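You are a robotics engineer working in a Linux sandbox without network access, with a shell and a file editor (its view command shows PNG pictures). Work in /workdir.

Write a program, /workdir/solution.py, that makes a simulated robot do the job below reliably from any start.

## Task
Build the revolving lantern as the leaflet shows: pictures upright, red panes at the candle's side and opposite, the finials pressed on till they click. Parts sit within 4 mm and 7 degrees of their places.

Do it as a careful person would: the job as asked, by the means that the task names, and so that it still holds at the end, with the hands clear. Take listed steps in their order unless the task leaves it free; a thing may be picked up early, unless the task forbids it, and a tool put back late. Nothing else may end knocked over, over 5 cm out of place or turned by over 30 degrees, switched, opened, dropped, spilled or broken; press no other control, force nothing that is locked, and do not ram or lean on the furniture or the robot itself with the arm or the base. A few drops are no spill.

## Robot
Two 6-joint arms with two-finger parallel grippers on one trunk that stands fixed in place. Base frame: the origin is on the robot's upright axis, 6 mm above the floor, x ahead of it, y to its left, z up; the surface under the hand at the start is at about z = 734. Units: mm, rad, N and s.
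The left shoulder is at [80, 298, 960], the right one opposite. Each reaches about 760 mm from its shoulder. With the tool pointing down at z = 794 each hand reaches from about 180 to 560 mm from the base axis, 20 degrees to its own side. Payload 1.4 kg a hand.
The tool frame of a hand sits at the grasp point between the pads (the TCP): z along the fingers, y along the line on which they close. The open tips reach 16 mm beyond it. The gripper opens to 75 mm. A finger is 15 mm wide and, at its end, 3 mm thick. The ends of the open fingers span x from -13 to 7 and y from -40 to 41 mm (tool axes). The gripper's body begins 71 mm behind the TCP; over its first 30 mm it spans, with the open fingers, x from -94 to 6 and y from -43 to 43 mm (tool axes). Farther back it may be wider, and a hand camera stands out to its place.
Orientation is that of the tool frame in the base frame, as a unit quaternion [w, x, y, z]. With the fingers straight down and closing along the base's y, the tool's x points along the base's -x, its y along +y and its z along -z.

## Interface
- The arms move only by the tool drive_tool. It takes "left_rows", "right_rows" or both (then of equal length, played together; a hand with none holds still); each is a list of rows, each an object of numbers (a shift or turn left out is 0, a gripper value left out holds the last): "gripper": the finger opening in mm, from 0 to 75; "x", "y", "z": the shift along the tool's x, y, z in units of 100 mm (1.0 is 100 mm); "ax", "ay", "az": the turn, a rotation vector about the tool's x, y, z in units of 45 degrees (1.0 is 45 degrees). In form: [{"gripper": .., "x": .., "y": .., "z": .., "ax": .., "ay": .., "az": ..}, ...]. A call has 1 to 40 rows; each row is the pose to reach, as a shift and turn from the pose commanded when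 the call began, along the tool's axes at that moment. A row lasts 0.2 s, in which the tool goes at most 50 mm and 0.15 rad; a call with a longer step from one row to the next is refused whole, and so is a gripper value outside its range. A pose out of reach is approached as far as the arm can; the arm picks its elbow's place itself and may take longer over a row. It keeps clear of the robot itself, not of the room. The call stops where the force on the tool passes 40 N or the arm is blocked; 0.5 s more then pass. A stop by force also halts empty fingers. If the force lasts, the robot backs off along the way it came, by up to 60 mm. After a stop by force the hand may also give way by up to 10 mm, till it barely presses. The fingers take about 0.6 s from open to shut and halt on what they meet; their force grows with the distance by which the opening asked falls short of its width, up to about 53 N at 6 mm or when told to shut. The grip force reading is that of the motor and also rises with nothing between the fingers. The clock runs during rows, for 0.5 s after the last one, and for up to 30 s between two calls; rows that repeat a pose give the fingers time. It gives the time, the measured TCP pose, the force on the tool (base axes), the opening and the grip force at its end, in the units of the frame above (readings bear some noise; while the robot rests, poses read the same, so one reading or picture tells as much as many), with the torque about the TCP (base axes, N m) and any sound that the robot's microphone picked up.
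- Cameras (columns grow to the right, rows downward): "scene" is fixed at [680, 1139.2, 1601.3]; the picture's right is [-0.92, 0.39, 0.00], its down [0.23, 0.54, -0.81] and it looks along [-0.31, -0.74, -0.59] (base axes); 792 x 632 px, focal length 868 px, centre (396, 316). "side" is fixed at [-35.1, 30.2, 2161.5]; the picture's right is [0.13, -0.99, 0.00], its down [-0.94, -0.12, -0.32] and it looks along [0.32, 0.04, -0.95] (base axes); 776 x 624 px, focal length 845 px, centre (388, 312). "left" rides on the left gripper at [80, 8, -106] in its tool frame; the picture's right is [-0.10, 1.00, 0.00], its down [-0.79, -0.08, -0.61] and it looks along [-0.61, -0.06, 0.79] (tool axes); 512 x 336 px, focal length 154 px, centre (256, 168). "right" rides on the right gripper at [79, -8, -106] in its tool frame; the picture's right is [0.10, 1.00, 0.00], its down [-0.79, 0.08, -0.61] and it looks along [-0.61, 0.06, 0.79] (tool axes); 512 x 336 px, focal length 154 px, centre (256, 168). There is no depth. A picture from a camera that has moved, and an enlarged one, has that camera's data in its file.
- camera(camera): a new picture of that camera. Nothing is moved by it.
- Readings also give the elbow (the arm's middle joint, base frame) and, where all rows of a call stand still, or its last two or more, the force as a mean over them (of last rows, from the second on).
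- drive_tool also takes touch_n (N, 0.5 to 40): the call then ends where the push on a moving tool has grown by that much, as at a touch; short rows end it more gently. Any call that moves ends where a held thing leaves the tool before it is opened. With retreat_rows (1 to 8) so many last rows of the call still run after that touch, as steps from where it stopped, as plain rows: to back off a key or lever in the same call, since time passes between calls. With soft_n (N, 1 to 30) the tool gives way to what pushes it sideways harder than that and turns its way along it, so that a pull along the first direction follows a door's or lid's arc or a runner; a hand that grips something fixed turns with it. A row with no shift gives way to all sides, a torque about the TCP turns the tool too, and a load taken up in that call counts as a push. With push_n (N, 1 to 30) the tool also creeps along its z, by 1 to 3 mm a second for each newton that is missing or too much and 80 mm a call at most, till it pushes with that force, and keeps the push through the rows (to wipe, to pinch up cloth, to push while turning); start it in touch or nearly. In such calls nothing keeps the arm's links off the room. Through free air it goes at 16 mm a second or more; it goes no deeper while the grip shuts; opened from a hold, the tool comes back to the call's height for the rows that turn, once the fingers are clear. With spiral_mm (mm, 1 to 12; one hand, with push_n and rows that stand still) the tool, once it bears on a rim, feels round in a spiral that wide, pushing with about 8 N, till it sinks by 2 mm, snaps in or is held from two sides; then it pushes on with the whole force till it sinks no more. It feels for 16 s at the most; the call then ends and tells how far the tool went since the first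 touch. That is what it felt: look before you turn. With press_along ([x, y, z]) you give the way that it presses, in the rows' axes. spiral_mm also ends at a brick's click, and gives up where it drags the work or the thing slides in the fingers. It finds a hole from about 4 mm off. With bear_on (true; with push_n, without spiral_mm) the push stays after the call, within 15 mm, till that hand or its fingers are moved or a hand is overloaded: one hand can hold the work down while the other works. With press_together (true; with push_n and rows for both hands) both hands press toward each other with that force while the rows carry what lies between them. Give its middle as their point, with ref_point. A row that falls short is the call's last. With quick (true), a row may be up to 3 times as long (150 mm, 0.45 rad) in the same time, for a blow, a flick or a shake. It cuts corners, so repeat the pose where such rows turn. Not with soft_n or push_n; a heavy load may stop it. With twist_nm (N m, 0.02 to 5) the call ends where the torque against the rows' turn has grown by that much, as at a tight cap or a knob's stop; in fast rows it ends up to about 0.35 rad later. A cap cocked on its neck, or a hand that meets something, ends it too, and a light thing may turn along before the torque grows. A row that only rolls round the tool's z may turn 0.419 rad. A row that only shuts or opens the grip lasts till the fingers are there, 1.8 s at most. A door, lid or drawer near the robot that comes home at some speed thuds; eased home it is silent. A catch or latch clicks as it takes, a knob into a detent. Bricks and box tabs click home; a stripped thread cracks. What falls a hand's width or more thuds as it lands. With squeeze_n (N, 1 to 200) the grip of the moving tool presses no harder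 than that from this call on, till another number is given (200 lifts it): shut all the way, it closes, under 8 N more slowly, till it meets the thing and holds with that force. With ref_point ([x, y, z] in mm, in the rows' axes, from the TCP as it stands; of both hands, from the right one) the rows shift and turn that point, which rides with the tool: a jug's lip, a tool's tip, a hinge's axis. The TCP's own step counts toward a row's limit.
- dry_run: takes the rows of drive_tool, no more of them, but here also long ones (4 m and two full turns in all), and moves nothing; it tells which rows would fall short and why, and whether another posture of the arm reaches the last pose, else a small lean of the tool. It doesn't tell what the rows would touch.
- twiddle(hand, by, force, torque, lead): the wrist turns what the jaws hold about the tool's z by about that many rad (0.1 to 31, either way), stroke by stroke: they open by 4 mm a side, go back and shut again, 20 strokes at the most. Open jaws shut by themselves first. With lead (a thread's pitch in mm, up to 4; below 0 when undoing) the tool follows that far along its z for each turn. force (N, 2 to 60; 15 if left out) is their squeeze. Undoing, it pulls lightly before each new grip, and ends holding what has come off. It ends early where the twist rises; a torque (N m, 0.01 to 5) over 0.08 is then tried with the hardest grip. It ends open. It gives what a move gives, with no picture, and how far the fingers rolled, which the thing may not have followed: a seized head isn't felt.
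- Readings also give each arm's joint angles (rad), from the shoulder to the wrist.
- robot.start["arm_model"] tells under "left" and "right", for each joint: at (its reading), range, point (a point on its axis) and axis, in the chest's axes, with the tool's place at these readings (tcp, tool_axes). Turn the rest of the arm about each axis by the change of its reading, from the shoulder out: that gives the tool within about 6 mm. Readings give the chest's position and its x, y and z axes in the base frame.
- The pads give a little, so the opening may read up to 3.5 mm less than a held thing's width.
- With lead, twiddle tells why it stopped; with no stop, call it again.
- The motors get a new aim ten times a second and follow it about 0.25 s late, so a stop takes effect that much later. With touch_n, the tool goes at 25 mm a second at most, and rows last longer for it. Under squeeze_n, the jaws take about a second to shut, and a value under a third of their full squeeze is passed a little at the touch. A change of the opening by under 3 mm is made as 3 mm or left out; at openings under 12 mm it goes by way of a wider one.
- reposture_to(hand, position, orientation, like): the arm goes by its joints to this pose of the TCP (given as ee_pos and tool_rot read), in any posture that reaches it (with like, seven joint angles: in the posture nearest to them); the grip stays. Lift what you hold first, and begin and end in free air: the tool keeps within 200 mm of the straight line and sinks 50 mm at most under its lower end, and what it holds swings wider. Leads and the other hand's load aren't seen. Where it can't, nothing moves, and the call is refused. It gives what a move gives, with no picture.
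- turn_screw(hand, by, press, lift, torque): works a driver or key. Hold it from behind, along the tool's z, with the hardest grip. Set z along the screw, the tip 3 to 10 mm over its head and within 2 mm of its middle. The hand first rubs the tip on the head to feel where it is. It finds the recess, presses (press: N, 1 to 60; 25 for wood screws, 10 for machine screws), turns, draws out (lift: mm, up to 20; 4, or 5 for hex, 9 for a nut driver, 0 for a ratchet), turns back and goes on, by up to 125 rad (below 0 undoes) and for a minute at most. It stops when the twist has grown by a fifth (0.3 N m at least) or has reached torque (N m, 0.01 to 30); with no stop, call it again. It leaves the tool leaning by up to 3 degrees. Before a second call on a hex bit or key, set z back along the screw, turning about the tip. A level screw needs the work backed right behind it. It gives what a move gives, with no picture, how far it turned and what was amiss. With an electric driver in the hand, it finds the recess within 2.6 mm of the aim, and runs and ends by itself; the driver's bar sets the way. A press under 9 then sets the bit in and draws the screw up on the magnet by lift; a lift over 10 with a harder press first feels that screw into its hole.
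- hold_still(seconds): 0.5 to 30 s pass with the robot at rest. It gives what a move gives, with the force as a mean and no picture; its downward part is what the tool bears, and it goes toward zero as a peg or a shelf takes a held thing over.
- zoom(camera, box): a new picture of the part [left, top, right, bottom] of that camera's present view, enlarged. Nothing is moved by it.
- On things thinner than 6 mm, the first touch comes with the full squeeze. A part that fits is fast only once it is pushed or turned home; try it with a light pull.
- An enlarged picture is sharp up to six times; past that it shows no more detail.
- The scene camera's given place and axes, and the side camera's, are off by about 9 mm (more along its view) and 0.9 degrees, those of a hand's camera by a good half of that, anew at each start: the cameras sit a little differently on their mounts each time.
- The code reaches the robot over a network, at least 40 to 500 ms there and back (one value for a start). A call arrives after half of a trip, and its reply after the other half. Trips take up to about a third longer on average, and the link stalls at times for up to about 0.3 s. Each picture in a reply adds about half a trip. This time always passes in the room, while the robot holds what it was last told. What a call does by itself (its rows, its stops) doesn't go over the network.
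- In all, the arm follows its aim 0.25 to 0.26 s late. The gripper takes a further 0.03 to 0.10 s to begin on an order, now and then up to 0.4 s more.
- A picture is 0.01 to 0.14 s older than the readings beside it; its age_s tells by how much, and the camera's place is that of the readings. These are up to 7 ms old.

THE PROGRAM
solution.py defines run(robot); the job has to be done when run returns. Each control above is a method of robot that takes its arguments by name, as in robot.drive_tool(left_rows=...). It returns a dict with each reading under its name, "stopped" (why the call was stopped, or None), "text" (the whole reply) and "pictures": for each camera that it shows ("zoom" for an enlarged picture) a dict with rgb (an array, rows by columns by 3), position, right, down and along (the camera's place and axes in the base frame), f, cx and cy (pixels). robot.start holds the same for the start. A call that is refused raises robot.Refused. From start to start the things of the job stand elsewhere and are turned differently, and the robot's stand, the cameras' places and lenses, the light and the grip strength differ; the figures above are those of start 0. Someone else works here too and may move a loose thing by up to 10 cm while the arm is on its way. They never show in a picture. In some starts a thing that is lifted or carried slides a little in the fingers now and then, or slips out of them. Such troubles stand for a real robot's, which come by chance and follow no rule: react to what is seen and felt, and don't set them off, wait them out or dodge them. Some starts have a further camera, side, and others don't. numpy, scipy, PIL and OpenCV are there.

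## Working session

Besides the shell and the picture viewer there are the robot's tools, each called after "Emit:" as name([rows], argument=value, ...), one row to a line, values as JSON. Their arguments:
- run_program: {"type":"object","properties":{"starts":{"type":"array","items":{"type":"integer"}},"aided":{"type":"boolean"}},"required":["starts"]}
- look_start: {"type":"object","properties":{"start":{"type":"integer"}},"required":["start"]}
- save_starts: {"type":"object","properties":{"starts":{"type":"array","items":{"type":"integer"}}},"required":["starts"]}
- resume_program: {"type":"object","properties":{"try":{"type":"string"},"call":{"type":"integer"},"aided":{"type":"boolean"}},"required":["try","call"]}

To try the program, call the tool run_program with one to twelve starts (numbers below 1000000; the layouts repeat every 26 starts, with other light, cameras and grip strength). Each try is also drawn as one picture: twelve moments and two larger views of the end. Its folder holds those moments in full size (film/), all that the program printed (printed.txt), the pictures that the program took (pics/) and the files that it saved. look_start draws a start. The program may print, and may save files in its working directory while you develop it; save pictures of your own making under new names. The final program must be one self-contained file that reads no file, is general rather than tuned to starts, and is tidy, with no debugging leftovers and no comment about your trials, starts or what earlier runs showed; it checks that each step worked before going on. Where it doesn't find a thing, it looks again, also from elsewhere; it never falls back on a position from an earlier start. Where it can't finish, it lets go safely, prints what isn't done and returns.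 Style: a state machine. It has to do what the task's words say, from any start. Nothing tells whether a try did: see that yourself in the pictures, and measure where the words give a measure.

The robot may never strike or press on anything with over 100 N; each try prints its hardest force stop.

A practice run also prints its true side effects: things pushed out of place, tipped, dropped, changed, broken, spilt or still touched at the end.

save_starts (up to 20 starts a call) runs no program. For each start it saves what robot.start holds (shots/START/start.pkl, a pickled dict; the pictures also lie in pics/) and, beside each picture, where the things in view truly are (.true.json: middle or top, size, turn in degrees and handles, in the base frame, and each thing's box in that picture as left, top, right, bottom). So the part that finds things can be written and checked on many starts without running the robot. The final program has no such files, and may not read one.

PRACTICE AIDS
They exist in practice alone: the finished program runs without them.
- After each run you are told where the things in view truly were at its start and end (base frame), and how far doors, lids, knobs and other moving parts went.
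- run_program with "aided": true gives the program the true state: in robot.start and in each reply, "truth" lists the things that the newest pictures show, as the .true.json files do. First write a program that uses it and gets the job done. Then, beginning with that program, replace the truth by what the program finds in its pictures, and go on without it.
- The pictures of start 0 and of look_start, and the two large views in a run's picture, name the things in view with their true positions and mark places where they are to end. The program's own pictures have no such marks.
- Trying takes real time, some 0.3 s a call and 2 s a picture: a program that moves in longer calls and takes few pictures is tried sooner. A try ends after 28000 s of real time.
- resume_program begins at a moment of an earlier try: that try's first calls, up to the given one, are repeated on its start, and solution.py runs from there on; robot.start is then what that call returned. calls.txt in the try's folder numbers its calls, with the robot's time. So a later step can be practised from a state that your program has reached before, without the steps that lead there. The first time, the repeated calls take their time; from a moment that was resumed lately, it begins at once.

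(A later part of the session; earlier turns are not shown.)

```bash
cd /workdir && (OMP_NUM_THREADS=1 bash tmp/par.sh tmp/sim.py 0 25 > /dev/null 2>&1 &) ; cat src/10_geometry.py src/20_belief.py src/30_arm.py
```

```text
"""Builds the revolving lantern.

Units are mm, rad, N and s. Poses are 4x4 matrices; most helpers also take stacks of them.

One Kalman filter holds the arms' calibration, the cameras' mounts and the pose of every thing.
It is fed by fitting the edges of the parts' models to enlarged pictures. While one hand fits a
part, the other hand's camera watches from the side. The job itself is the state machine in Job.
"""
import collections
import contextlib
import dataclasses
import enum
import functools
import itertools
import typing

import cv2
import numpy as np
from scipy.sparse.csgraph import dijkstra
from scipy.spatial import ConvexHull
from scipy.spatial.distance import cdist
from scipy.spatial.transform import Rotation

PI = np.pi
UP = np.array([0.0, 0.0, 1.0])


class Trouble(Exception):
    """A step did not work."""


class NoWay(Trouble):
    """An arm can't get to where it is wanted."""


# ---------------------------------------------------------------- geometry

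def pose(rotation=None, place=(0, 0, 0)):
    rotation = np.eye(3) if rotation is None else rotation
    place = np.asarray(place, float)
    T = np.zeros(np.broadcast_shapes(rotation.shape[:-2], place.shape[:-1]) + (4, 4))
    T[..., :3, :3], T[..., :3, 3], T[..., 3, 3] = rotation, place, 1
    return T


def shift(x=0.0, y=0.0, z=0.0):
    return pose(None, np.stack(np.broadcast_arrays(x, y, z), -1))


def turn(axis, angle):
    """A turn about the axis 'x', 'y' or 'z'."""
    k = "xyz".index(axis)
    i, j = (k + 1) % 3, (k + 2) % 3
    T = np.zeros(np.shape(angle) + (4, 4))
    T[..., k, k] = T[..., 3, 3] = 1
    T[..., i, i] = T[..., j, j] = np.cos(angle)
    T[..., j, i] = np.sin(angle)
    T[..., i, j] = -T[..., j, i]
    return T


def inv(T):
    R = np.swapaxes(T[..., :3, :3], -1, -2)
    return pose(R, -(R @ T[..., :3, 3:])[..., 0])


def apply(T, points):
    points = np.asarray(points, float)
    if points.ndim == 1:
        return T[..., :3, :3] @ points + T[..., :3, 3]
    return points @ np.swapaxes(T[..., :3, :3], -1, -2) + T[..., None, :3, 3]


def moved(T, balls):
    centres = apply(T, balls[:, :3])
    return np.concatenate([centres, np.broadcast_to(balls[:, 3:], centres.shape[:-1] + (1,))], -1)


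def from_step(step):
    """The pose for a shift and a rotation vector."""
    step = np.array(step, float)
    return pose(Rotation.from_rotvec(step[..., 3:]).as_matrix(), step[..., :3])


def to_step(T):
    return np.concatenate([T[..., :3, 3], Rotation.from_matrix(T[..., :3, :3]).as_rotvec()], -1)


def adjoint(T):
    """Takes a small step in T's own axes to the same step in the axes that T is given in."""
    R, A = T[:3, :3], np.zeros((6, 6))
    A[:3, :3] = A[3:, 3:] = R
    A[:3, 3:] = np.cross(T[:3, 3], R.T).T
    return A


def between(A, B, fractions):
    """Poses on the straight way from A to B."""
    return A @ from_step(np.multiply.outer(fractions, to_step(inv(A) @ B)))


def norm(v):
    return np.linalg.norm(v, axis=-1)


def unit(v):
    return v / (norm(v)[..., None] + 1e-12)


def wrap(angle, period=2 * PI):
    return (angle + period / 2) % period - period / 2


def yaw_of(T):
    return np.arctan2(-T[..., 0, 1], T[..., 1, 1])


def tilt_of(T):
    return np.arccos(np.clip(T[..., 2, 2], -1, 1))


def grid(*axes):
    """All combinations of the values, as one flat array for each axis."""
    return [a.ravel() for a in np.meshgrid(*axes, indexing="ij")]


def pointing(heading, lean):
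    """The tool with level jaws, its fingers leaning from straight down toward the heading."""
    return turn("z", heading) @ turn("y", PI - np.asarray(lean))


# ---------------------------------------------------------------- what is believed

class Belief:
    """The joint covariance of the errors of all nodes."""

    def __init__(self):
        self.nodes = []
        self.cov = np.zeros((0, 0))

    def add(self, node, sigma):
        n = len(self.cov)
        self.nodes.append(node)
        self.cov = np.pad(self.cov, (0, len(sigma)))
        self.cov[n:, n:] = np.diag(np.square(sigma))
        return slice(n, n + len(sigma))

    def save(self):
        return [node.value for node in self.nodes], self.cov.copy()

    def restore(self, saved, step=None):
        self.cov = saved[1].copy()
        for node, value in zip(self.nodes, saved[0]):
            node.value = value if step is None else node.stepped(value, step[node.index])


def spread(mm, rad):
    return np.r_[np.broadcast_to(mm, 3), np.broadcast_to(rad, 3)].astype(float)


class Node:
    """A frame whose pose on its parent is uncertain."""

    def __init__(self, belief, parent, value, sigma):
        self.belief, self.parent, self.value = belief, parent, value
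        self.index = belief.add(self, sigma)

    @staticmethod
    def stepped(value, step):
        return value @ from_step(step)

    def world(self):
        return self.value if self.parent is None else self.parent.world() @ self.value

    def motion(self):
        """How each error in the belief moves this frame, as small steps in the base frame."""
        M = np.zeros((6, len(self.belief.cov))) if self.parent is None else self.parent.motion()
        M[:, self.index] = adjoint(self.world())
        return M

    def put(self, parent, world, sigma, axes=None):
        """Forgets what was known and sets the frame on a parent."""
        self.parent, self.value = parent, inv(parent.world()) @ world
        self.belief.cov[self.index] = self.belief.cov[:, self.index] = 0
        self.doubt(sigma, axes)

    def doubt(self, sigma, axes=None):
        """Adds uncertainty, given in some frame; by default upright axes at the node."""
        world = self.world()
        A = adjoint(inv(world) @ (shift(*world[:3, 3]) if axes is None else axes)) * sigma
        self.belief.cov[self.index, self.index] += A @ A.T

    def fade(self, keep, sigma):
        """Lets a passing error about zero partly give way to a new one."""
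        self.value = from_step(to_step(self.value) * keep)
        self.belief.cov[self.index] *= keep
        self.belief.cov[:, self.index] *= keep
        self.belief.cov[self.index, self.index] += np.diag(sigma ** 2) * (1 - keep ** 2)


# ---------------------------------------------------------------- the arms

STIFFNESS = np.array([80.0, 80, 80, 10, 10, 10])      # N m / rad
SAG = np.array([0, 0.8, 0.6, 2.5, 4, 2]) * 1e-3       # rad / N m, beyond the motors
PLAY = np.array([2.2, 0.3, 0, 0, 0.8, 0.7]) * 1e-3    # rad that a link trails its motor
FRICTION = np.array([3.5, 6, 4.3, 2.5, 4.5, 4.7]) * 1e-3      # rad that a motor trails its aim ...
FRICTION_BY_LOAD = np.array([0, 0.7, 0.5, 1, 1, 1]) * 1e-3    # ... and more for each N m
RUN_UP = np.array([8, 8, 8, 12, 12, 12]) * 1e-3       # rad that a joint must slide to trail by just that
WOBBLE = spread(0.5, 0.002)                           # what the calibration leaves unexplained

# Balls (x, y, z, radius) that fill a finger and the camera, in the tool's axes, and the links, in their own.
FINGER_BALLS = np.array([[x, r, z, r] for z, r, back, count in (
    (13, 2, -6, 3), (4, 2.5, -13, 3), (-6, 3.5, -21, 4), (-18, 5, -28, 4), (-33, 8, -38, 4), (-54, 12.5, -82, 5))
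    for x in np.linspace(6.5 - r, back, count)])
CAMERA_BALLS = np.array([[90, 0, -120, 23], [60, 0, -122, 12], [35, 0, -120, 11], [10, 0, -118, 11]])
LINK_BALLS = {
    1: np.array([[0, 0, z, 48] for z in (0, 65, 130, 195)]),
    2: np.array([[0, 0, 0, 55], [-50, 0, 40, 48], [-40, 0, 95, 42], [-28, 0, 145, 42], [-15, 0, 200, 42]]),
    3: np.array([[0, 0, 0, 45], [-35, 0, 30, 40], [-55, 0, 74, 40], [0, 0, 74, 42]]),
    6: np.array([[-44, 0, -115, 35], [-44, 0, -140, 36]] + [[x, y, -83, 15] for x in (-8, -32, -56, -80)
                                                           for y in (-30, 0, 30)])}
# Balls round the fingers and the camera that the robot's own control keeps off its trunk.
GUARD_BALLS = np.array([[-3, -11, 8, 44], [-3, 11, 8, 44], [-14, -35, -48, 44], [-14, 35, -48, 44], [82, 0, -119, 34]])


class Linkage:
    """Joints: azimuth, shoulder, elbow (0 when straight), wrist pitch, wrist yaw, roll."""

    def __init__(self, start, side):
        model, used = start["arm_model"][side], [0, 1, 3, 4, 5, 6]
        chest = pose(Rotation.from_matrix(np.transpose(start["chest axes"])).as_matrix(), start["chest position"])
        points = apply(chest, np.array(model["point"])[used])
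        axes = unit(np.array(model["axis"])[used] @ chest[:3, :3].T)
        self.first_pose = chest @ pose(Rotation.from_matrix(np.transpose(model["tool_axes"])).as_matrix(), model["tcp"])
        wrist = points[4] + axes[4] * ((points[5] - points[4]) @ axes[4])
        self.root = np.r_[points[0, :2], points[1, 2]]
        self.lengths = norm(np.diff([self.root, *points[1:4], wrist], axis=0))
        self.tcp = -apply(inv(self.first_pose), wrist)
        self.first_q = self.joints(self.first_pose)[0]
        own_axes = [F[:3, k] for F, k in zip(self.frames(self.first_q), (2, 1, 1, 1, 0, 2))]
        self.sign = np.sign((own_axes * axes).sum(1))
        self.zero = self.first_q - self.sign * np.array(model["at"])[used]
        self.low, self.high = np.sort(self.zero + self.sign * np.array(model["range"])[used].T, axis=0)
        self.low[2] = 0.15

    def from_reading(self, angles):
        return self.zero + self.sign * np.delete(angles, 2)

    def frames(self, q, stretch=0.0):
        """The frames after each of the six joints, and the tool's."""
        out, upper, fore, hand = self.lengths + stretch
        q = np.moveaxis(q, -1, 0)
        steps = [shift(*self.root) @ turn("z", q[0]), shift(out) @ turn("y", q[1]),
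                 shift(z=upper) @ turn("y", q[2]), shift(z=fore) @ turn("y", q[3]),
                 shift(z=hand) @ turn("x", q[4]), turn("z", q[5]), shift(*self.tcp)]
        return list(itertools.accumulate(steps, np.matmul))

    def tool(self, q):
        return self.frames(q)[-1]

    def joints(self, T, stretch=0.0):
        """The joint angles for tool poses, and whether the links are long enough."""
        out, upper, fore, hand = self.lengths + stretch
        wrist = apply(T, -self.tcp) - self.root
        azimuth = np.arctan2(wrist[..., 1], wrist[..., 0])
        R = turn("z", -azimuth) @ T
        pitch = np.arctan2(R[..., 0, 2], R[..., 2, 2]) % (2 * PI)
        ahead = norm(wrist[..., :2]) - out - hand * np.sin(pitch)
        above = wrist[..., 2] - hand * np.cos(pitch)
        cosine = (ahead ** 2 + above ** 2 - upper ** 2 - fore ** 2) / (2 * upper * fore)
        elbow = np.arccos(np.clip(cosine, -1, 1))
        shoulder = np.arctan2(ahead, above) - np.arctan2(fore * np.sin(elbow), upper + fore * np.cos(elbow))
        q = [azimuth, shoulder, elbow, pitch - shoulder - elbow,
             -np.arcsin(np.clip(R[..., 1, 2], -1, 1)), np.arctan2(R[..., 1, 0], R[..., 1, 1])]
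        return np.stack(q, -1), np.abs(cosine) < 1

    def jacobian(self, q, point=None):
        """The shift of a point on the tool, and the tool's turn, for each joint."""
        frames = self.frames(q)
        point = frames[-1][:3, 3] if point is None else point
        axes = np.array([F[:3, k] for F, k in zip(frames, (2, 1, 1, 1, 0, 2))])
        return np.vstack([np.cross(axes, point - np.array(frames)[:6, :3, 3]).T, axes.T])

    def weight(self, q):
        """Roughly the torques (N m) that the arm's own weight puts on its joints."""
        frames = self.frames(q)
        p = [F[..., :3, 3] for F in frames]
        masses = [(1, 1.2, (p[1] + p[2]) / 2), (2, 1.0, (p[2] + p[3]) / 2),
                  (3, 0.5, apply(frames[4], [-40, 0, 0])), (5, 0.9, apply(frames[5], [15, 0, 79]))]
        torques = [sum(-9.81e-3 * kg * (np.cross(centre - p[j], UP) * frames[j][..., :3, k]).sum(-1)
                       for link, kg, centre in masses if link >= j)
                   for j, k in enumerate((2, 1, 1, 1, 0, 2))]
        return np.stack(torques, -1)


class Calibration:
    """The node that tells where the tool truly is for the motors' angles q."""

    SIGMA = np.r_[spread(2.5, 0.007),                       # the arm's footing
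                  0.002, 0.005, 0.005, 0.04, 0.04, 0.04,    # the joints' zeros
                  1.0, 2.0, 2.0, 1.5,                       # the links' lengths
                  0.4, 0.5]                                 # the sag of arm and wrist

    def __init__(self, belief, linkage):
        self.belief, self.linkage = belief, linkage
        self.value = np.zeros(len(self.SIGMA))
        self.index = belief.add(self, self.SIGMA)
        self.q = linkage.first_q
        self.side_of_play = np.zeros(6)
        self.known = (None, None)

    @staticmethod
    def stepped(value, step):
        return value + step

    def footing(self, value):
        """The zeros' errors turn the tool, but leave its place at the start about as it is read."""
        link = self.linkage
        undo = link.first_pose[:3, 3] - link.tool(link.first_q + value[6:12])[:3, 3]
        return shift(*(link.root + undo)) @ from_step(value[:6]) @ shift(*-link.root)

    def bend(self, q, value):
        sag = SAG * (1 + np.repeat(value[16:18], 3)) * self.linkage.weight(q)
        return value[6:12] + sag - PLAY * self.side_of_play

    def frames(self, q, value=None):
        value = self.value if value is None else value
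        return self.footing(value) @ np.array(self.linkage.frames(q + self.bend(q, value), value[12:16]))

    def tool(self, q, value=None):
        return self.frames(q, value)[-1]

    def joints(self, T):
        q, reached = self.linkage.joints(inv(self.footing(self.value)) @ T, self.value[12:16])
        return q - self.bend(q - self.value[6:12], self.value), reached

    def world(self):
        key = self.value.tobytes() + self.q.tobytes()
        if key != self.known[0]:
            self.known = (key, self.tool(self.q))
        return self.known[1]

    def motion(self):
        M, back = np.zeros((6, len(self.belief.cov))), inv(self.world())
        nudged = np.array([self.tool(self.q, self.value + d) for d in 1e-5 * np.eye(len(self.value))])
        M[:, self.index] = to_step(nudged @ back).T / 1e-5
        return M


class Arm:
    """Drives one arm so that its joints come to rest where they are wanted, in spite of friction."""

    def __init__(self, robot, belief, side):
        self.robot, self.side = robot, side
        self.linkage = Linkage(robot.start, side)
        self.calibration = Calibration(belief, self.linkage)
        self.hand = Node(belief, self.calibration, pose(), WOBBLE)
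        self.told_mount = inv(self.linkage.first_pose) @ camera_pose(robot.start["pictures"][side])
        self.commanded = self.linkage.first_pose
        self.opening = robot.start[side + "_opening"]
        self.force = np.zeros(3)
        self.heard = ""
        self.held, self.held_width, self.load = None, 0.0, 0.0

    @property
    def q(self):
        return self.calibration.q

    def tool(self, q=None):
        return self.hand.world() if q is None else self.calibration.tool(q) @ self.hand.value

    def joints(self, T):
        """The joint angles for true tool poses, and how far (rad) they are inside their limits."""
        q, reached = self.calibration.joints(T @ inv(self.hand.value))
        room = np.minimum(q - self.linkage.low, self.linkage.high - q).min(-1)
        return q, np.where(reached, room, -1.0)

    def body_balls(self, q):
        frames = self.calibration.frames(q)
        parts = [moved(frames[link], balls) for link, balls in LINK_BALLS.items()]
        return np.concatenate(parts + [moved(frames[-1], CAMERA_BALLS)], -2)

    def finger_balls(self, q, opening):
        finger = FINGER_BALLS + [0, opening / 2, 0, 0]
        return moved(self.tool(q), np.vstack([finger, finger * [1, -1, 1, 1]]))

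    def fingers(self):
        """The fingers' shapes and their poses in the tool's axes."""
        return [(shape, shift(y=side * self.opening / 2)) for side, shape in FINGERS.items()]

    def note_pose(self, T, q, sigma):
        """Takes in a read tool pose together with coarser joint angles."""
        near = self.linkage.tool(q)
        error = np.r_[T[:3, 3] - near[:3, 3], to_step(T @ inv(near))[3:]]
        scale = 1 / spread(0.15, 0.0015)
        J = self.linkage.jacobian(q) * scale[:, None]
        q = q + np.linalg.solve(J.T @ J + np.eye(6) / sigma ** 2, J.T @ (error * scale))
        moved, calibration = q - self.q, self.calibration
        calibration.side_of_play = np.clip(calibration.side_of_play + moved / PLAY[0], -1, 1)
        calibration.q = q
        self.hand.fade(0.95 * np.exp(-norm(moved) / 0.5), WOBBLE)

    def note(self, reply):
        self.note_pose(self.read_pose(reply), self.linkage.from_reading(reply[self.side + "_joint angles"]), 0.0006)
        self.opening = reply[self.side + "_opening"]
        self.force = np.array(reply.get(self.side + "_mean force", reply[self.side + "_ft_force"]))
        self.heard += reply["text"]

    def read_pose(self, reply):
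        w, x, y, z = reply[self.side + "_tool_rot"]
        return pose(Rotation.from_quat([x, y, z, w]).as_matrix(), reply[self.side + "_ee_pos"])

    def anchor(self, reply):
        """Commands the pose that was read, so that it is known from where the next rows count."""
        self.commanded = self.read_pose(reply)
        with contextlib.suppress(self.robot.Refused):
            self.note(self.robot.reposture_to(hand=self.side, position=reply[self.side + "_ee_pos"],
                                              orientation=reply[self.side + "_tool_rot"],
                                              like=reply[self.side + "_joint angles"]))

    def send(self, aims, opening=None):
        """Plays the motors' aims as rows."""
        targets = self.linkage.tool(np.array(aims))
        for begin in range(0, len(targets), 40):
            part = targets[begin:begin + 40]
            steps = to_step(inv(self.commanded) @ part) / spread(100, PI / 4)
            rows = [dict(zip(("x", "y", "z", "ax", "ay", "az"), map(float, step))) for step in steps]
            if opening is not None:
                rows[0]["gripper"] = float(np.clip(opening, 0, 75))
            reply = self.robot.drive_tool(**{self.side + "_rows": rows})
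            self.note(reply)
            self.commanded = part[-1]
            if reply["stopped"] or "out of reach" in reply["text"]:
                self.anchor(reply)
                raise Trouble(reply["stopped"] or f"the {self.side} arm fell short of a pose")

    def follow(self, path, opening=None, push=0.0):
        """Goes through joint angles, one a row, each aim leading by what friction and load take.

        push is the force (or one for each row) with which the tool is to press down.
        """
        path = np.array(path)
        at, way, aims = self.q, np.zeros(6), []
        friction = FRICTION + FRICTION_BY_LOAD * np.abs(self.linkage.weight(path))
        for q, drag, force in zip(path, friction, np.broadcast_to(push, len(path))):
            moves = np.abs(q - at) > 0.0005
            way, at = np.where(moves, np.sign(q - at), way), np.where(moves, q, at)
            aims.append(q + way * drag + (self.load - force) * self.levers(q) / STIFFNESS)
        aims = np.clip(aims, self.linkage.low, self.linkage.high)
        self.send(self.spaced(self.linkage.joints(self.commanded)[0], aims, 48, 0.145), opening)

    def levers(self, q):
        """The joints' torques (N m) for each N with which the hand lifts what it holds."""
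        if self.held is None:
            return np.zeros(6)
        q = q + self.calibration.bend(q, self.calibration.value)
        return self.linkage.jacobian(q, apply(self.linkage.tool(q) @ self.held.value, self.held.shape.middle))[2] / 1000

    def spaced(self, begin, corners, mm, rad):
        """Joint angles through the corners, such that no step of the tool exceeds mm or rad."""
        out = []
        for end in corners:
            for count in itertools.count(1):
                leg = np.linspace(begin, end, count + 1)
                T = self.linkage.tool(leg)
                steps = to_step(inv(T[:-1]) @ T[1:])
                if norm(steps[:, :3]).max() <= mm and norm(steps[:, 3:]).max() <= rad:
                    break
            out += list(leg[1:])
            begin = end
        return out

    def solve(self, poses):
        path, room = self.joints(poses)
        if room.min() < -0.05:
            raise Trouble(f"a pose is out of the {self.side} arm's reach")
        return path

    def glide(self, corners, opening=None):
        """Goes by the joints through the corners, slowing down at each."""
        path = [self.q]
        for end in corners:
            count = len(self.spaced(path[-1], [end], 42, 0.13))
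            gone = np.cumsum([0.4, *np.ones(count - 1), 0.45, 0.15]) / count
            path += list(path[-1] + np.outer(gone, end - path[-1]))
        self.follow(path[1:], opening)

    def line(self, goal, mm):
        """Moves the tool straight to a true pose, by mm a row."""
        step = to_step(inv(self.tool()) @ goal)
        count = int(max(norm(step[:3]) / mm, norm(step[3:]) / 0.1)) + 1
        self.follow(self.solve(between(self.tool(), goal, np.arange(1, count + 1) / count)))

    def stroke(self, top, bottom, settled):
        """Goes up to one true pose and straight down to another, in a way that repeats well.

        Joints that the stroke hardly turns get a run-up, which ends at the fraction settled of the way.
        """
        gone = np.linspace(0, 1, 9)
        path = self.solve(between(top, bottom, gone))
        travel = path[-1] - path[0]
        run_up = np.where(travel < -0.003, -1, 1) * np.maximum(RUN_UP - np.abs(travel) * settled, 0)
        path -= np.outer(ramp(gone, settled, 0), run_up)
        self.follow([*self.spaced(self.q, path[:1], 12, 0.1), *path])

    def press(self, force):
        """Presses down where the tool is, with a force that grows to so many N."""
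        forces = np.r_[np.linspace(0, force, int(force / 3) + 2)[1:], force]
        self.follow([self.q] * len(forces), push=forces)

    def relax(self):
        """Aims the motors at where they are, so that the arm neither pushes nor lifts."""
        self.load = 0.0
        self.follow([self.q])

    def clicked(self):
        return "snap" in self.heard or "click" in self.heard

    def grip(self, opening):
        self.send([self.linkage.joints(self.commanded)[0]], opening)


def camera_pose(picture):
    axes = np.transpose([picture["right"], picture["down"], picture["along"]])
    return pose(Rotation.from_matrix(axes).as_matrix(), picture["position"])
```

```bash
cd /workdir && cat src/40_shape.py src/45_parts.py src/50_view.py
```

```text
# ---------------------------------------------------------------- shapes

class Shape:
    """A model: edges to fit, convex solids that hide things, and boxes to keep clear of."""

    STEP = 0.5

    def __init__(self):
        self.points, self.ways = np.zeros((0, 3)), np.zeros((0, 3))
        self.solids = np.zeros((0, 18, 4))
        self.cones = []
        self.prints = []
        self.corners = np.zeros((0, 3))
        self.boxes = np.zeros((0, 2, 3))
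        self.probes = []

    def edge(self, a, b):
        points, ways = self.along(np.array(a, float), np.array(b, float))
        self.points, self.ways = np.vstack([self.points, points]), np.vstack([self.ways, ways])
        return self

    def along(self, a, b):
        count = max(1, int(norm(b - a) / self.STEP) - 1)
        return np.linspace(a, b, count + 2)[1:-1], np.tile(unit(b - a), (count, 1))

    def loop(self, corners):
        for a, b in zip(corners, np.roll(corners, 1, 0)):
            self.edge(a, b)
        return self

    def printed(self, corners, normal):
        """A loop printed on a face, which shows only from the front."""
        self.prints.append((Shape().loop(corners), np.array(normal)))
        return self

    def ring(self, x, y, z, radius):
        points = circle(radius, 0, int(2 * PI * radius / self.STEP))
        self.points = np.vstack([self.points, points + [x, y, z]])
        self.ways = np.vstack([self.ways, np.cross(UP, points) / radius])
        return self

    def solid(self, corners):
        planes = np.unique(ConvexHull(corners).equations.round(5), axis=0)
        self.solids = np.concatenate([self.solids, np.resize(planes, (1, 18, 4))])
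        self.corners = np.vstack([self.corners, corners])
        return self

    def block(self, x, y, half_x, half_y, low, high):
        foot, top = (rectangle(x, y, half_x, half_y, z) for z in (low, high))
        for a, b in zip(foot, top):
            self.edge(a, b)
        return self.loop(foot).loop(top).solid(np.vstack([foot, top]))

    def lathe(self, *profile, smooth=False):
        """A body of revolution about z, from (z, radius) pairs."""
        for z, radius in () if smooth else profile:
            self.ring(0, 0, z, radius)
        for (z0, r0), (z1, r1) in zip(profile, profile[1:]):
            if z1 > z0:
                self.solid(np.vstack([circle(r0, z0, 16), circle(r1, z1, 16)]))
                self.cones.append((z0, r0, z1, r1))
        return self

    def bulk(self, x, y, half_x, half_y, low, high):
        box = [[x, y, (low + high) / 2], [half_x, half_y, (high - low) / 2]]
        self.boxes = np.concatenate([self.boxes, [box]])
        return self

    def looks(self, colour, points):
        """Says that a camera sees this colour in the direction of these points."""
        self.probes.append((colour, np.reshape(points, (-1, 3)).astype(float)))
        return self

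    def middle(self):
        return (self.corners.min(0) + self.corners.max(0)) / 2

    def radius(self):
        return norm(self.corners - self.middle).max()

    def balls(self):
        """Balls (x, y, z, radius) that fill the boxes."""
        out = []
        for middle, half in self.boxes:
            radius = min(half.min(), 20)
            axes = [np.linspace(radius - h, h - radius, int((h - radius) / 8 + 1.9)) for h in half]
            out += [[*(middle + place), radius] for place in itertools.product(*axes)]
        return np.array(out)

    def edges(self, eye):
        """Points and directions of all edges, with the round bodies' outlines as seen from the eye."""
        parts = [(self.points, self.ways)]
        parts += [(lines.points, lines.ways) for lines, normal in self.prints if unit(eye - self.middle) @ normal > 0.2]
        for z0, r0, z1, r1 in self.cones:
            cosine = (r0 + (r1 - r0) * (eye[2] - z0) / (z1 - z0)) / (norm(eye[:2]) + 1e-9)
            for side in (-1, 1) if abs(cosine) < 1 else ():
                rim = turn("z", np.arctan2(eye[1], eye[0]) + side * np.arccos(cosine))
                parts.append(self.along(*apply(rim, [[r0, 0, z0], [r1, 0, z1]])))
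        return [np.vstack(part) for part in zip(*parts)]

    def hides(self, eye, points, grow):
        """Which of the points lie behind the solids, grown by some mm."""
        hidden = behind_balls(eye, points, np.r_[self.middle, self.radius + 2][None])
        room = grow - self.solids[..., 3] - self.solids[..., :3] @ eye
        rate = np.einsum("nk,spk->nsp", points[hidden] - eye, self.solids[..., :3], optimize=True) + 1e-9
        t = room / rate
        hidden[hidden] = (np.where(rate < 0, t, 0).max(2) < np.where(rate > 0, t, 1).min(2)).any(1)
        return hidden


def rectangle(x, y, half_x, half_y, z):
    return np.array([[-1, -1, 0], [1, -1, 0], [1, 1, 0], [-1, 1, 0.0]]) * [half_x, half_y, 0] + [x, y, z]


def circle(radius, z, count):
    return apply(turn("z", np.arange(count) * 2 * PI / count), [radius, 0, z])


def behind_balls(eye, points, balls):
    rays, centres = points - eye, balls[:, :3] - eye
    reach = unit(rays) @ centres.T
    nearest = np.clip(reach, 0, norm(rays)[:, None])
    return (norm(centres) ** 2 - 2 * nearest * reach + nearest ** 2 < balls[:, 3] ** 2).any(1)


# ---------------------------------------------------------------- the parts, each standing on z = 0

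QUARTERS = turn("z", np.arange(4) * PI / 2)
CORNERS = apply(QUARTERS, [56, 56, 0])[:, :2]
WELL = (0, -30)


def around(radius, z=0.0, count=12):
    return circle(radius, z, count)


def round_rectangle(half_x, half_y, z):
    corners = rectangle(0, 0, half_x, half_y, z)
    return np.vstack(np.linspace(corners, np.roll(corners, 1, 0), 5)[:-1])


def on_axis(low, high, count):
    return np.outer(np.linspace(low, high, count), UP)


def base_shape():
    shape = Shape().block(0, 0, 76, 76, 0, 20).ring(*WELL, 20, 14.9).ring(0, 0, 20, 3.6).bulk(0, 0, 76, 76, 0, 20)
    for x, y in CORNERS:
        shape.loop(rectangle(x, y, 5.55, 5.55, 20))
    return shape.looks("red", round_rectangle(69, 69, 20)).looks("red", round_rectangle(25, 12, 20))


def frame_shape():
    shape = Shape()
    for x, y in CORNERS:
        shape.ring(x, y, 10, 4.2).ring(x, y, 0, 4.2)
    for half, z in itertools.product((44, 74), (0, 10)):
        shape.loop(rectangle(0, 0, half, half, z))
    for bar in (59, 0, 15, 74), (-59, 0, 15, 74), (0, 59, 74, 15), (0, -59, 74, 15):
        shape.solid(np.vstack([rectangle(*bar, 0), rectangle(*bar, 10)])).bulk(*bar, 0, 10)
    return shape.looks("red", round_rectangle(67, 67, 10)).looks("red", round_rectangle(50, 50, 10)).looks(
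        "grey", round_rectangle(28, 28, 0))


def post_shape():
    shape = Shape().block(0, 0, 5, 5, 0.3, 14).lathe((138, 3.5), (159.5, 3.5), (161, 2), smooth=True).ring(0, 0, 160.4, 2.8)
    for x, y in CORNERS / 10:
        shape.block(x, y, 3.3, 3.3, 14, 138)
    shape.solid(np.vstack([rectangle(0, 0, 5, 5, z) for z in (14, 138)]))
    return shape.bulk(0, 0, 9, 9, 0, 138).bulk(0, 0, 4, 4, 138, 161).looks("warm", on_axis(22, 134, 12))


def spindle_shape():
    shape = Shape().lathe((0.3, 2.6), (1.2, 3), (14, 3), (14, 9), (26, 9), (30, 3), (93, 3), (93, 6.5), (96, 6.5), (96, 3))
    shape.lathe((96, 3), (132.6, 3), (137, 1), smooth=True).ring(0, 0, 137, 1)
    return shape.bulk(0, 0, 9, 9, 0, 30).bulk(0, 0, 5, 5, 30, 137).looks("warm", on_axis(18, 130, 14))


def pane_shape():
    shape = Shape().block(0, 0, 50.6, 1.5, 0, 122).bulk(0, 0, 50.5, 1.5, 0, 122)
    for side in -1, 1:
        shape.printed(rectangle(0, 61, 43.9, 55.3, 1.5 * side)[:, [0, 2, 1]], [0, side, 0])
    return shape.looks("vivid", round_rectangle(40, 42, 0)[:, [0, 2, 1]] + 72 * UP)


def candle_shape():
    shape = Shape().lathe((0, 14), (30, 14)).lathe((30, 2), (34, 3.5), (46, 0.4), smooth=True)
    shape.bulk(0, 0, 13, 13, 0, 30).bulk(0, 0, 3, 3, 30, 46)
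    return shape.looks("warm", on_axis(32, 39, 3)).looks("grey", around(11, 22))


def wheel_shape():
    shape = Shape().lathe((0, 35.5), (40.7, 35.5)).lathe((40.7, 7.4), (66, 7.4)).ring(0, 0, 66, 3.6)
    shape.bulk(0, 0, 34, 34, 0, 43).bulk(0, 0, 7, 7, 43, 66)
    return shape.looks("red", on_axis(47, 61, 4)).looks("grey", around(28, 30)).looks("patterned", around(30, 38))


def finial_shape():
    shape = Shape().lathe((0, 9), (12, 9)).lathe((12, 9), (16, 9.5), (21, 7), (26, 2), smooth=True)
    shape.ring(0, 0, 0, 5).ring(0, 0, 26, 2).bulk(0, 0, 9, 9, 0, 25)
    return shape.looks("warm", [*around(5, 4, 4), *around(5, 15, 4), 21 * UP])


def post_rack_shape():
    shape = Shape().block(0, 0, 135, 25, 0, 22).bulk(0, 0, 135, 25, 0, 22)
    return shape.looks("wood", round_rectangle(128, 18, 22))


def pane_rack_shape():
    shape = Shape().block(0, 0, 60, 70, 0, 8).bulk(0, 0, 60, 70, 0, 8)
    for y in PANE_SLOTS:
        shape.block(0, y - 5.6, 45, 3.2, 8, 31.3).block(0, y + 5.6, 45, 3.2, 8, 31.3).bulk(0, y, 45, 9, 8, 31.3)
    return shape.looks("wood", round_rectangle(54, 64, 8))


def leaflet_shape():
    """The leaflet on its stand; its foot runs along y and it leans back toward +x."""
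    slope = np.array([0.53, 0, 0.848])

    def spots(ys, heights):
        return [[0, y, 0] + s * slope for y in ys for s in heights]

    shape = Shape().loop(spots([210], [0, 297]) + spots([-210], [297, 0]))
    shape.solid(spots([-210, 210], [0, 297]) + [[190, -210, 0], [190, 210, 0]])
    for y in range(-200, 201, 80):
        shape.edge(*spots([y], [10, 262]))
    for z in range(0, 250, 32):
        shape.bulk(95 + z * 0.31, 0, 95 - z * 0.31, 210, z, z + 30)
    columns = np.arange(-160, 161, 80)
    shape.looks("tinted", spots([*columns - 20, *columns + 20], [35, 70]))
    return shape.looks("grey", spots(columns + 12, [102, 143, 232])).looks("tinted", spots(columns - 16, [172]))


def finger_shape(side):
    """One finger in the tool's axes, with its pad in the plane y = 0."""
    mirror = np.array([1, side, 1])
    tip, knee, root = mirror * [[6, 2.9, 13.5], [6.1, 7.7, -13.7], [6.1, 25, -55]]
    pad = mirror * [[6, 0, 13.6], [-7.7, 0, 13], [-46, 1.2, -34.6], [-75, 2, -66], [6, 2, -66]]
    shape = Shape().edge(tip, knee).edge(knee, root).edge(pad[0], tip).edge(pad[0], pad[1]).edge(pad[1], pad[2])
    shape.solid([*pad[:3], pad[4], tip, knee, mirror * [-7.7, 2.5, 13]])
    return shape.solid([knee, root, [6, 0, -13.7], *pad[2:], mirror * [-75, 10, -66]])


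def outline_shape():
    """The room that the finished lantern will take."""
    return Shape().bulk(0, 0, 80, 80, 0, 146)


def trunk_shape():
    shape = Shape()
    for box in (0, 0, 155, 430, 770, 843), (0, 0, 32, 32, 843, 1500), (60, 298, 50, 50, 843, 982), (60, -298, 50, 50, 843, 982):
        shape.block(*box).bulk(*box)
    return shape


FINGERS = {side: finger_shape(side) for side in (-1, 1)}
POST_SLOTS = (-55, 0, 55, 110)
PANE_SLOTS = (-54, -18, 18, 54)
PANE_GROUND = np.array([[x, 0, z] for x in range(-36, 37, 8) for z in range(44, 109, 8) if abs(x) > 30 or z > 95])


# ---------------------------------------------------------------- pictures

LEAST_DOUBT = np.diag(spread(0.02, 1e-4) ** 2)


def ramp(value, low, high):
    return np.clip((value - low) / (high - low), 0, 1)


class View:
    """One picture. Points are given in the camera's axes."""

    def __init__(self, picture, camera):
        self.camera, self.rgb, self.f = camera, picture["rgb"].astype(np.float32), picture["f"]
        self.centre = np.array([picture["cx"], picture["cy"]]) - 0.5
        self.size = np.array(self.rgb.shape[1::-1])
        self.light = cv2.GaussianBlur((self.rgb / 255) ** 2.2, (0, 0), 0.7)

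    def pixels(self, points):
        return points[..., :2] / np.maximum(points[..., 2:], 1) * self.f + self.centre

    def shows(self, points):
        pixels = self.pixels(points)
        return (points[..., 2] > 15) & (pixels > 2).all(-1) & (pixels < self.size - 3).all(-1)

    def at(self, image, points):
        u, v = np.moveaxis(np.clip(self.pixels(points) + 0.5, 0, self.size - 1).astype(int), -1, 0)
        return image[v, u]

    def colours(self):
        """How well each pixel fits each named colour, from 0 to 1."""
        even = cv2.GaussianBlur(self.rgb, (0, 0), 0.6) / self.camera.white.astype(np.float32)
        hue, chroma, value = np.moveaxis(cv2.cvtColor(even, cv2.COLOR_RGB2HSV), -1, 0)
        hue, chroma = wrap(hue, 360), chroma * value / (value + 0.04)
        tinted = ramp(chroma, 0.12, 0.26) * ramp(hue, -60, -45) * ramp(hue, 75, 62)
        contrast = cv2.morphologyEx(value, cv2.MORPH_GRADIENT, np.ones((int(self.f / 70) + 3,) * 2))
        return {"red": tinted * ramp(hue, 30, 18), "warm": tinted * ramp(hue, 8, 22), "wood": tinted * ramp(hue, -5, 8),
                "vivid": tinted * ramp(chroma, 0.25, 0.45), "grey": ramp(chroma, 0.3, 0.15),
                "patterned": ramp(contrast, 0.05, 0.2), "tinted": tinted}

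    def lines(self):
        """At half size, for eight directions: how clearly an edge with that normal runs near by."""
        small = cv2.pyrDown(self.rgb)
        gx, gy = (cv2.Sobel(small, -1, *order) / 8 for order in ((1, 0), (0, 1)))
        xx, xy, yy = (gx * gx).sum(2), (gx * gy).sum(2), (gy * gy).sum(2)
        maps = []
        for angle in np.arange(8) * PI / 4:
            facing = np.maximum((xx - yy) * np.cos(angle) + 2 * xy * np.sin(angle), 0) / (xx + yy + 8)
            edge = cv2.dilate((facing ** 2).astype(np.float32), np.ones((2, 2)))
            maps.append(cv2.GaussianBlur(edge, (0, 0), 1.0) - 0.7 * cv2.blur(edge, (25, 25)))
        return maps

    def normals(self, points, ways):
        along = unit(self.pixels(points + 0.1 * ways) - self.pixels(points))
        return along[:, ::-1] * [-1, 1]

    def crossings(self, pixels, normals, reach):
        """Where edges cross the normals, within reach pixels, and their strengths."""
        offsets = np.arange(-reach - 2, reach + 3.0)
        places = pixels[:, None] + offsets[:, None] * normals[:, None]
        aside = (normals[:, ::-1] * [-1.5, 1.5])[:, None]
        light = sum(cv2.remap(self.light, (places + k * aside).astype(np.float32), None, cv2.INTER_LINEAR,
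                              borderMode=cv2.BORDER_REPLICATE) for k in (-1, 0, 1)) / 3
        slope = norm(light[:, 2:] - light[:, :-2])
        before, peak, after = slope[:, :-2], slope[:, 1:-1], slope[:, 2:]
        grey = light ** (1 / 2.2) * 255
        strength = norm(grey[:, 3:-1] - grey[:, 1:-3]) / 2
        fine = np.clip((before - after) / 2 / np.minimum(before - 2 * peak + after, -1e-6), -0.5, 0.5)
        return offsets[2:-2] + fine, np.where((peak >= before) & (peak > after) & (strength > self.grain), strength, 0)

    def grain(self):
        grey = self.light[::4] ** (1 / 2.2) * 255
        return 0.6 + 1.6 * np.quantile(norm(grey[:, 2:] - grey[:, :-2]) / 2, 0.4)


class Camera(Node):
    """A camera on a hand, or a fixed one."""

    def __init__(self, robot, belief, name, arm=None):
        self.robot, self.name, self.arm = robot, name, arm
        picture = robot.start["pictures"][name]
        if arm:
            super().__init__(belief, arm.hand, arm.told_mount, spread([3.5, 3.5, 7], 0.006))
        else:
            super().__init__(belief, None, camera_pose(picture), spread([7, 7, 14], 0.012))
        self.whole = View(picture, self)
        self.white = np.ones(3)

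    def take(self, box=None):
        """A new picture, enlarged to the box if one is given."""
        if box is None:
            picture = self.robot.camera(camera=self.name)["pictures"][self.name]
        else:
            picture = self.robot.zoom(camera=self.name, box=box)["pictures"]["zoom"]
        if self.arm:
            self.arm.note_pose(camera_pose(picture) @ inv(self.arm.told_mount), self.arm.q, 0.0015)
        return View(picture, self)

    def take_of(self, places, margin):
        """A picture that holds the places (base frame), with margin mm around them."""
        points, size = apply(inv(self.world()), places), self.whole.size
        pixels = np.clip(self.whole.pixels(points), 0, size)
        pad = margin * self.whole.f / np.maximum(points[:, 2:], 40)
        low, high = np.maximum((pixels - pad).min(0), 0), np.minimum((pixels + pad).max(0), size)
        half = size * np.clip(((high - low) / size).max(), 1 / 6, 1) / 2
        middle = np.clip((low + high) / 2, half, size - half)
        return self.take([int(round(x)) for x in np.r_[middle - half, middle + half]])


class Match:
    """The pose at which rigidly joined shapes best fit a picture, near an expected pose.

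    bodies are (shape, pose) pairs in the group's own axes; screen tells which points (camera axes)
    other things hide; cov is the covariance of the expected pose, as a step in its own axes.
    """

    def __init__(self, view, bodies, screen, expected, cov):
        self.view, self.bodies, self.screen, self.expected = view, bodies, screen, expected
        self.cov = cov + LEAST_DOUBT
        self.pose, self.support, self.surprise, self.information = expected, 0.0, 0.0, np.zeros((6, 6))
        points, ways = self.outline(expected)
        self.count = len(points)
        if self.count >= 12:
            fits = [self.refine(*start) for start in self.starts(points, ways)]
            self.support, self.surprise, self.pose, self.information = max(fits, key=lambda f: f[0] - f[1] / 300)

    def outline(self, T):
        """Visible edge points, some pixels apart, and their directions."""
        view, eye, points, ways = self.view, inv(T)[:3, 3], [], []
        for shape, X in self.bodies:
            stride = max(1, int(2.5 * apply(T @ X, shape.middle)[2] / view.f / Shape.STEP))
            p, w = (part[::stride] for part in shape.edges(apply(inv(X), eye)))
            points.append(apply(X, p))
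            ways.append(w @ X[:3, :3].T)
        points, ways = np.vstack(points), np.vstack(ways)
        seen = apply(T, points)
        steps = norm(view.pixels(seen + ways @ T[:3, :3].T) - view.pixels(seen)) * seen[:, 2] / view.f
        kept = view.shows(seen) & (np.diff(np.cumsum(np.clip(steps, 0, 2)) // 2, prepend=0) > 0)
        for shape, X in self.bodies:
            kept[kept] = ~shape.hides(apply(inv(X), eye), apply(inv(X), points[kept]), -0.12)
        unscreened = kept.sum()
        kept[kept] = ~self.screen(seen[kept])
        self.share = kept.sum() / max(unscreened, 1)
        return points[kept], ways[kept]

    def probes(self, T):
        """The visible colour probes, as (colour, points) pairs."""
        for shape, X in self.bodies:
            for colour, points in shape.probes:
                seen = apply(T @ X, points)
                kept = self.view.shows(seen) & ~self.screen(seen)
                if kept.sum() >= 2:
                    yield colour, apply(X, points[kept])

    def colour(self):
        """How well the colours agree at the found pose."""
        return np.mean([self.view.at(self.view.colours[colour], apply(self.pose, points)).mean()
                        for colour, points in self.probes(self.pose)] or [1.0])

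    def rates(self, T, points, directions):
        """Pixels that the points move in the picture's directions, for each part of a step."""
        seen = apply(T, points)
        rows = np.c_[directions, -(directions * seen[:, :2]).sum(1) / seen[:, 2]] * self.view.f / seen[:, 2:] @ T[:3, :3]
        return np.c_[rows, np.cross(points, rows)]

    def starts(self, points, ways):
        """Poses to refine: likely ones, each slid over the picture to where it fits best."""
        view, T, cov = self.view, self.expected, self.cov
        J = self.rates(T, points, view.normals(apply(T, points), ways @ T[:3, :3].T))
        doubt = np.sqrt(((J @ cov) * J).sum(1).mean())
        if doubt < 2.5:
            return [(T, 2 + 2.5 * doubt)]
        middle = points.mean(0)
        sliding = self.rates(T, np.array([middle, middle]), np.eye(2))
        slide_cov = sliding @ cov @ sliding.T + np.eye(2)
        gain = cov @ sliding.T @ np.linalg.inv(slide_cov)
        steps = np.random.default_rng(0).normal(size=(30, 6)) @ np.linalg.cholesky(cov).T
        steps = np.vstack([np.zeros(6), 1.2 * (steps - steps @ (gain @ sliding).T)])
        rest = np.sqrt(np.mean((steps @ J.T) ** 2))
        radius = int(min(2 * np.sqrt(np.trace(slide_cov)) + 2, 90))
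        slides = np.stack(np.meshgrid(*[2.0 * np.arange(-radius, radius + 1)] * 2), -1)
        unlikely = ((slides @ np.linalg.inv(slide_cov)) * slides).sum(-1) / 250
        few, probes, found = slice(0, None, len(points) // 250 + 1), list(self.probes(T)), []
        lines = [np.pad(image, radius) for image in view.lines]
        colours = {name: np.pad(view.colours[name][::2, ::2], radius, mode="edge") for name, _ in probes}

        def mean(images, seen):
            cells = (np.clip(view.pixels(seen), 0, view.size - 2) / 2 + 0.5).astype(int)
            return sum(image[v:v + 2 * radius + 1, u:u + 2 * radius + 1] for image, (u, v) in zip(images, cells)) / len(cells)

        for step in steps[:int(1 + rest ** 2 / 2)]:
            X = T @ from_step(step)
            seen = apply(X, points[few])
            normals = view.normals(seen, ways[few] @ X[:3, :3].T)
            score = mean([lines[round(np.arctan2(y, x) * 8 / PI) % 8] for x, y in normals], seen) - unlikely
            score += sum(mean(itertools.repeat(colours[name]), apply(X, p)) for name, p in probes) * 0.3 / max(1, len(probes))
            wanted = view.pixels(apply(X, middle)) + slides.reshape(-1, 2)[score.argmax()]
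            for _ in range(3):
                step = step + gain @ (wanted - view.pixels(apply(T @ from_step(step), middle)))
            found.append((score.max(), T @ from_step(step)))
        return [(X, np.clip(4 + rest, 5, 12)) for _, X in sorted(found, key=lambda f: -f[0])[:3]]

    def refine(self, T, reach):
        """Draws the outline onto the nearest edges: (support, surprise, pose, information)."""
        view, prior = self.view, np.linalg.inv(self.cov)
        for turn_number, reach in enumerate([*np.geomspace(reach, 2.5, int(2 + reach / 2.5)), 2.5]):
            if turn_number % 2 == 0:
                points, ways = self.outline(T)
            if len(points) < 12:
                return 0.0, 0.0, T, np.zeros((6, 6))
            seen = apply(T, points)
            normals = view.normals(seen, ways @ T[:3, :3].T)
            offsets, strengths = view.crossings(view.pixels(seen), normals, int(reach))
            J, gone, step = self.rates(T, points, normals), to_step(inv(self.expected) @ T), np.zeros(6)
            for width in reach * np.array([0.7, 0.5, 0.35]):
                votes = strengths / (strengths + 5) * np.exp(-0.5 * ((offsets - (J @ step)[:, None]) / width) ** 2)
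                best = np.arange(len(points)), votes.argmax(1)
                variance = (width ** 2 / 3 + (0.1 * view.f / seen[:, 2]) ** 2) * (2 + len(points) / 30)
                weighted = J.T * votes[best] / variance
                information = weighted @ J
                step = np.linalg.solve(information + prior, weighted @ offsets[best] - prior @ gone)
            T = T @ from_step(step)
        slack = 0.8 + 0.2 * view.f / seen[:, 2:]
        hits = np.where(np.abs(offsets - (J @ step)[:, None]) < slack, ramp(strengths, 0, 2.5 * view.grain), 0).max(1)
        gone = to_step(inv(self.expected) @ T)
        return hits.sum() / max(len(hits), 0.6 * self.count), gone @ prior @ gone, T, information
```

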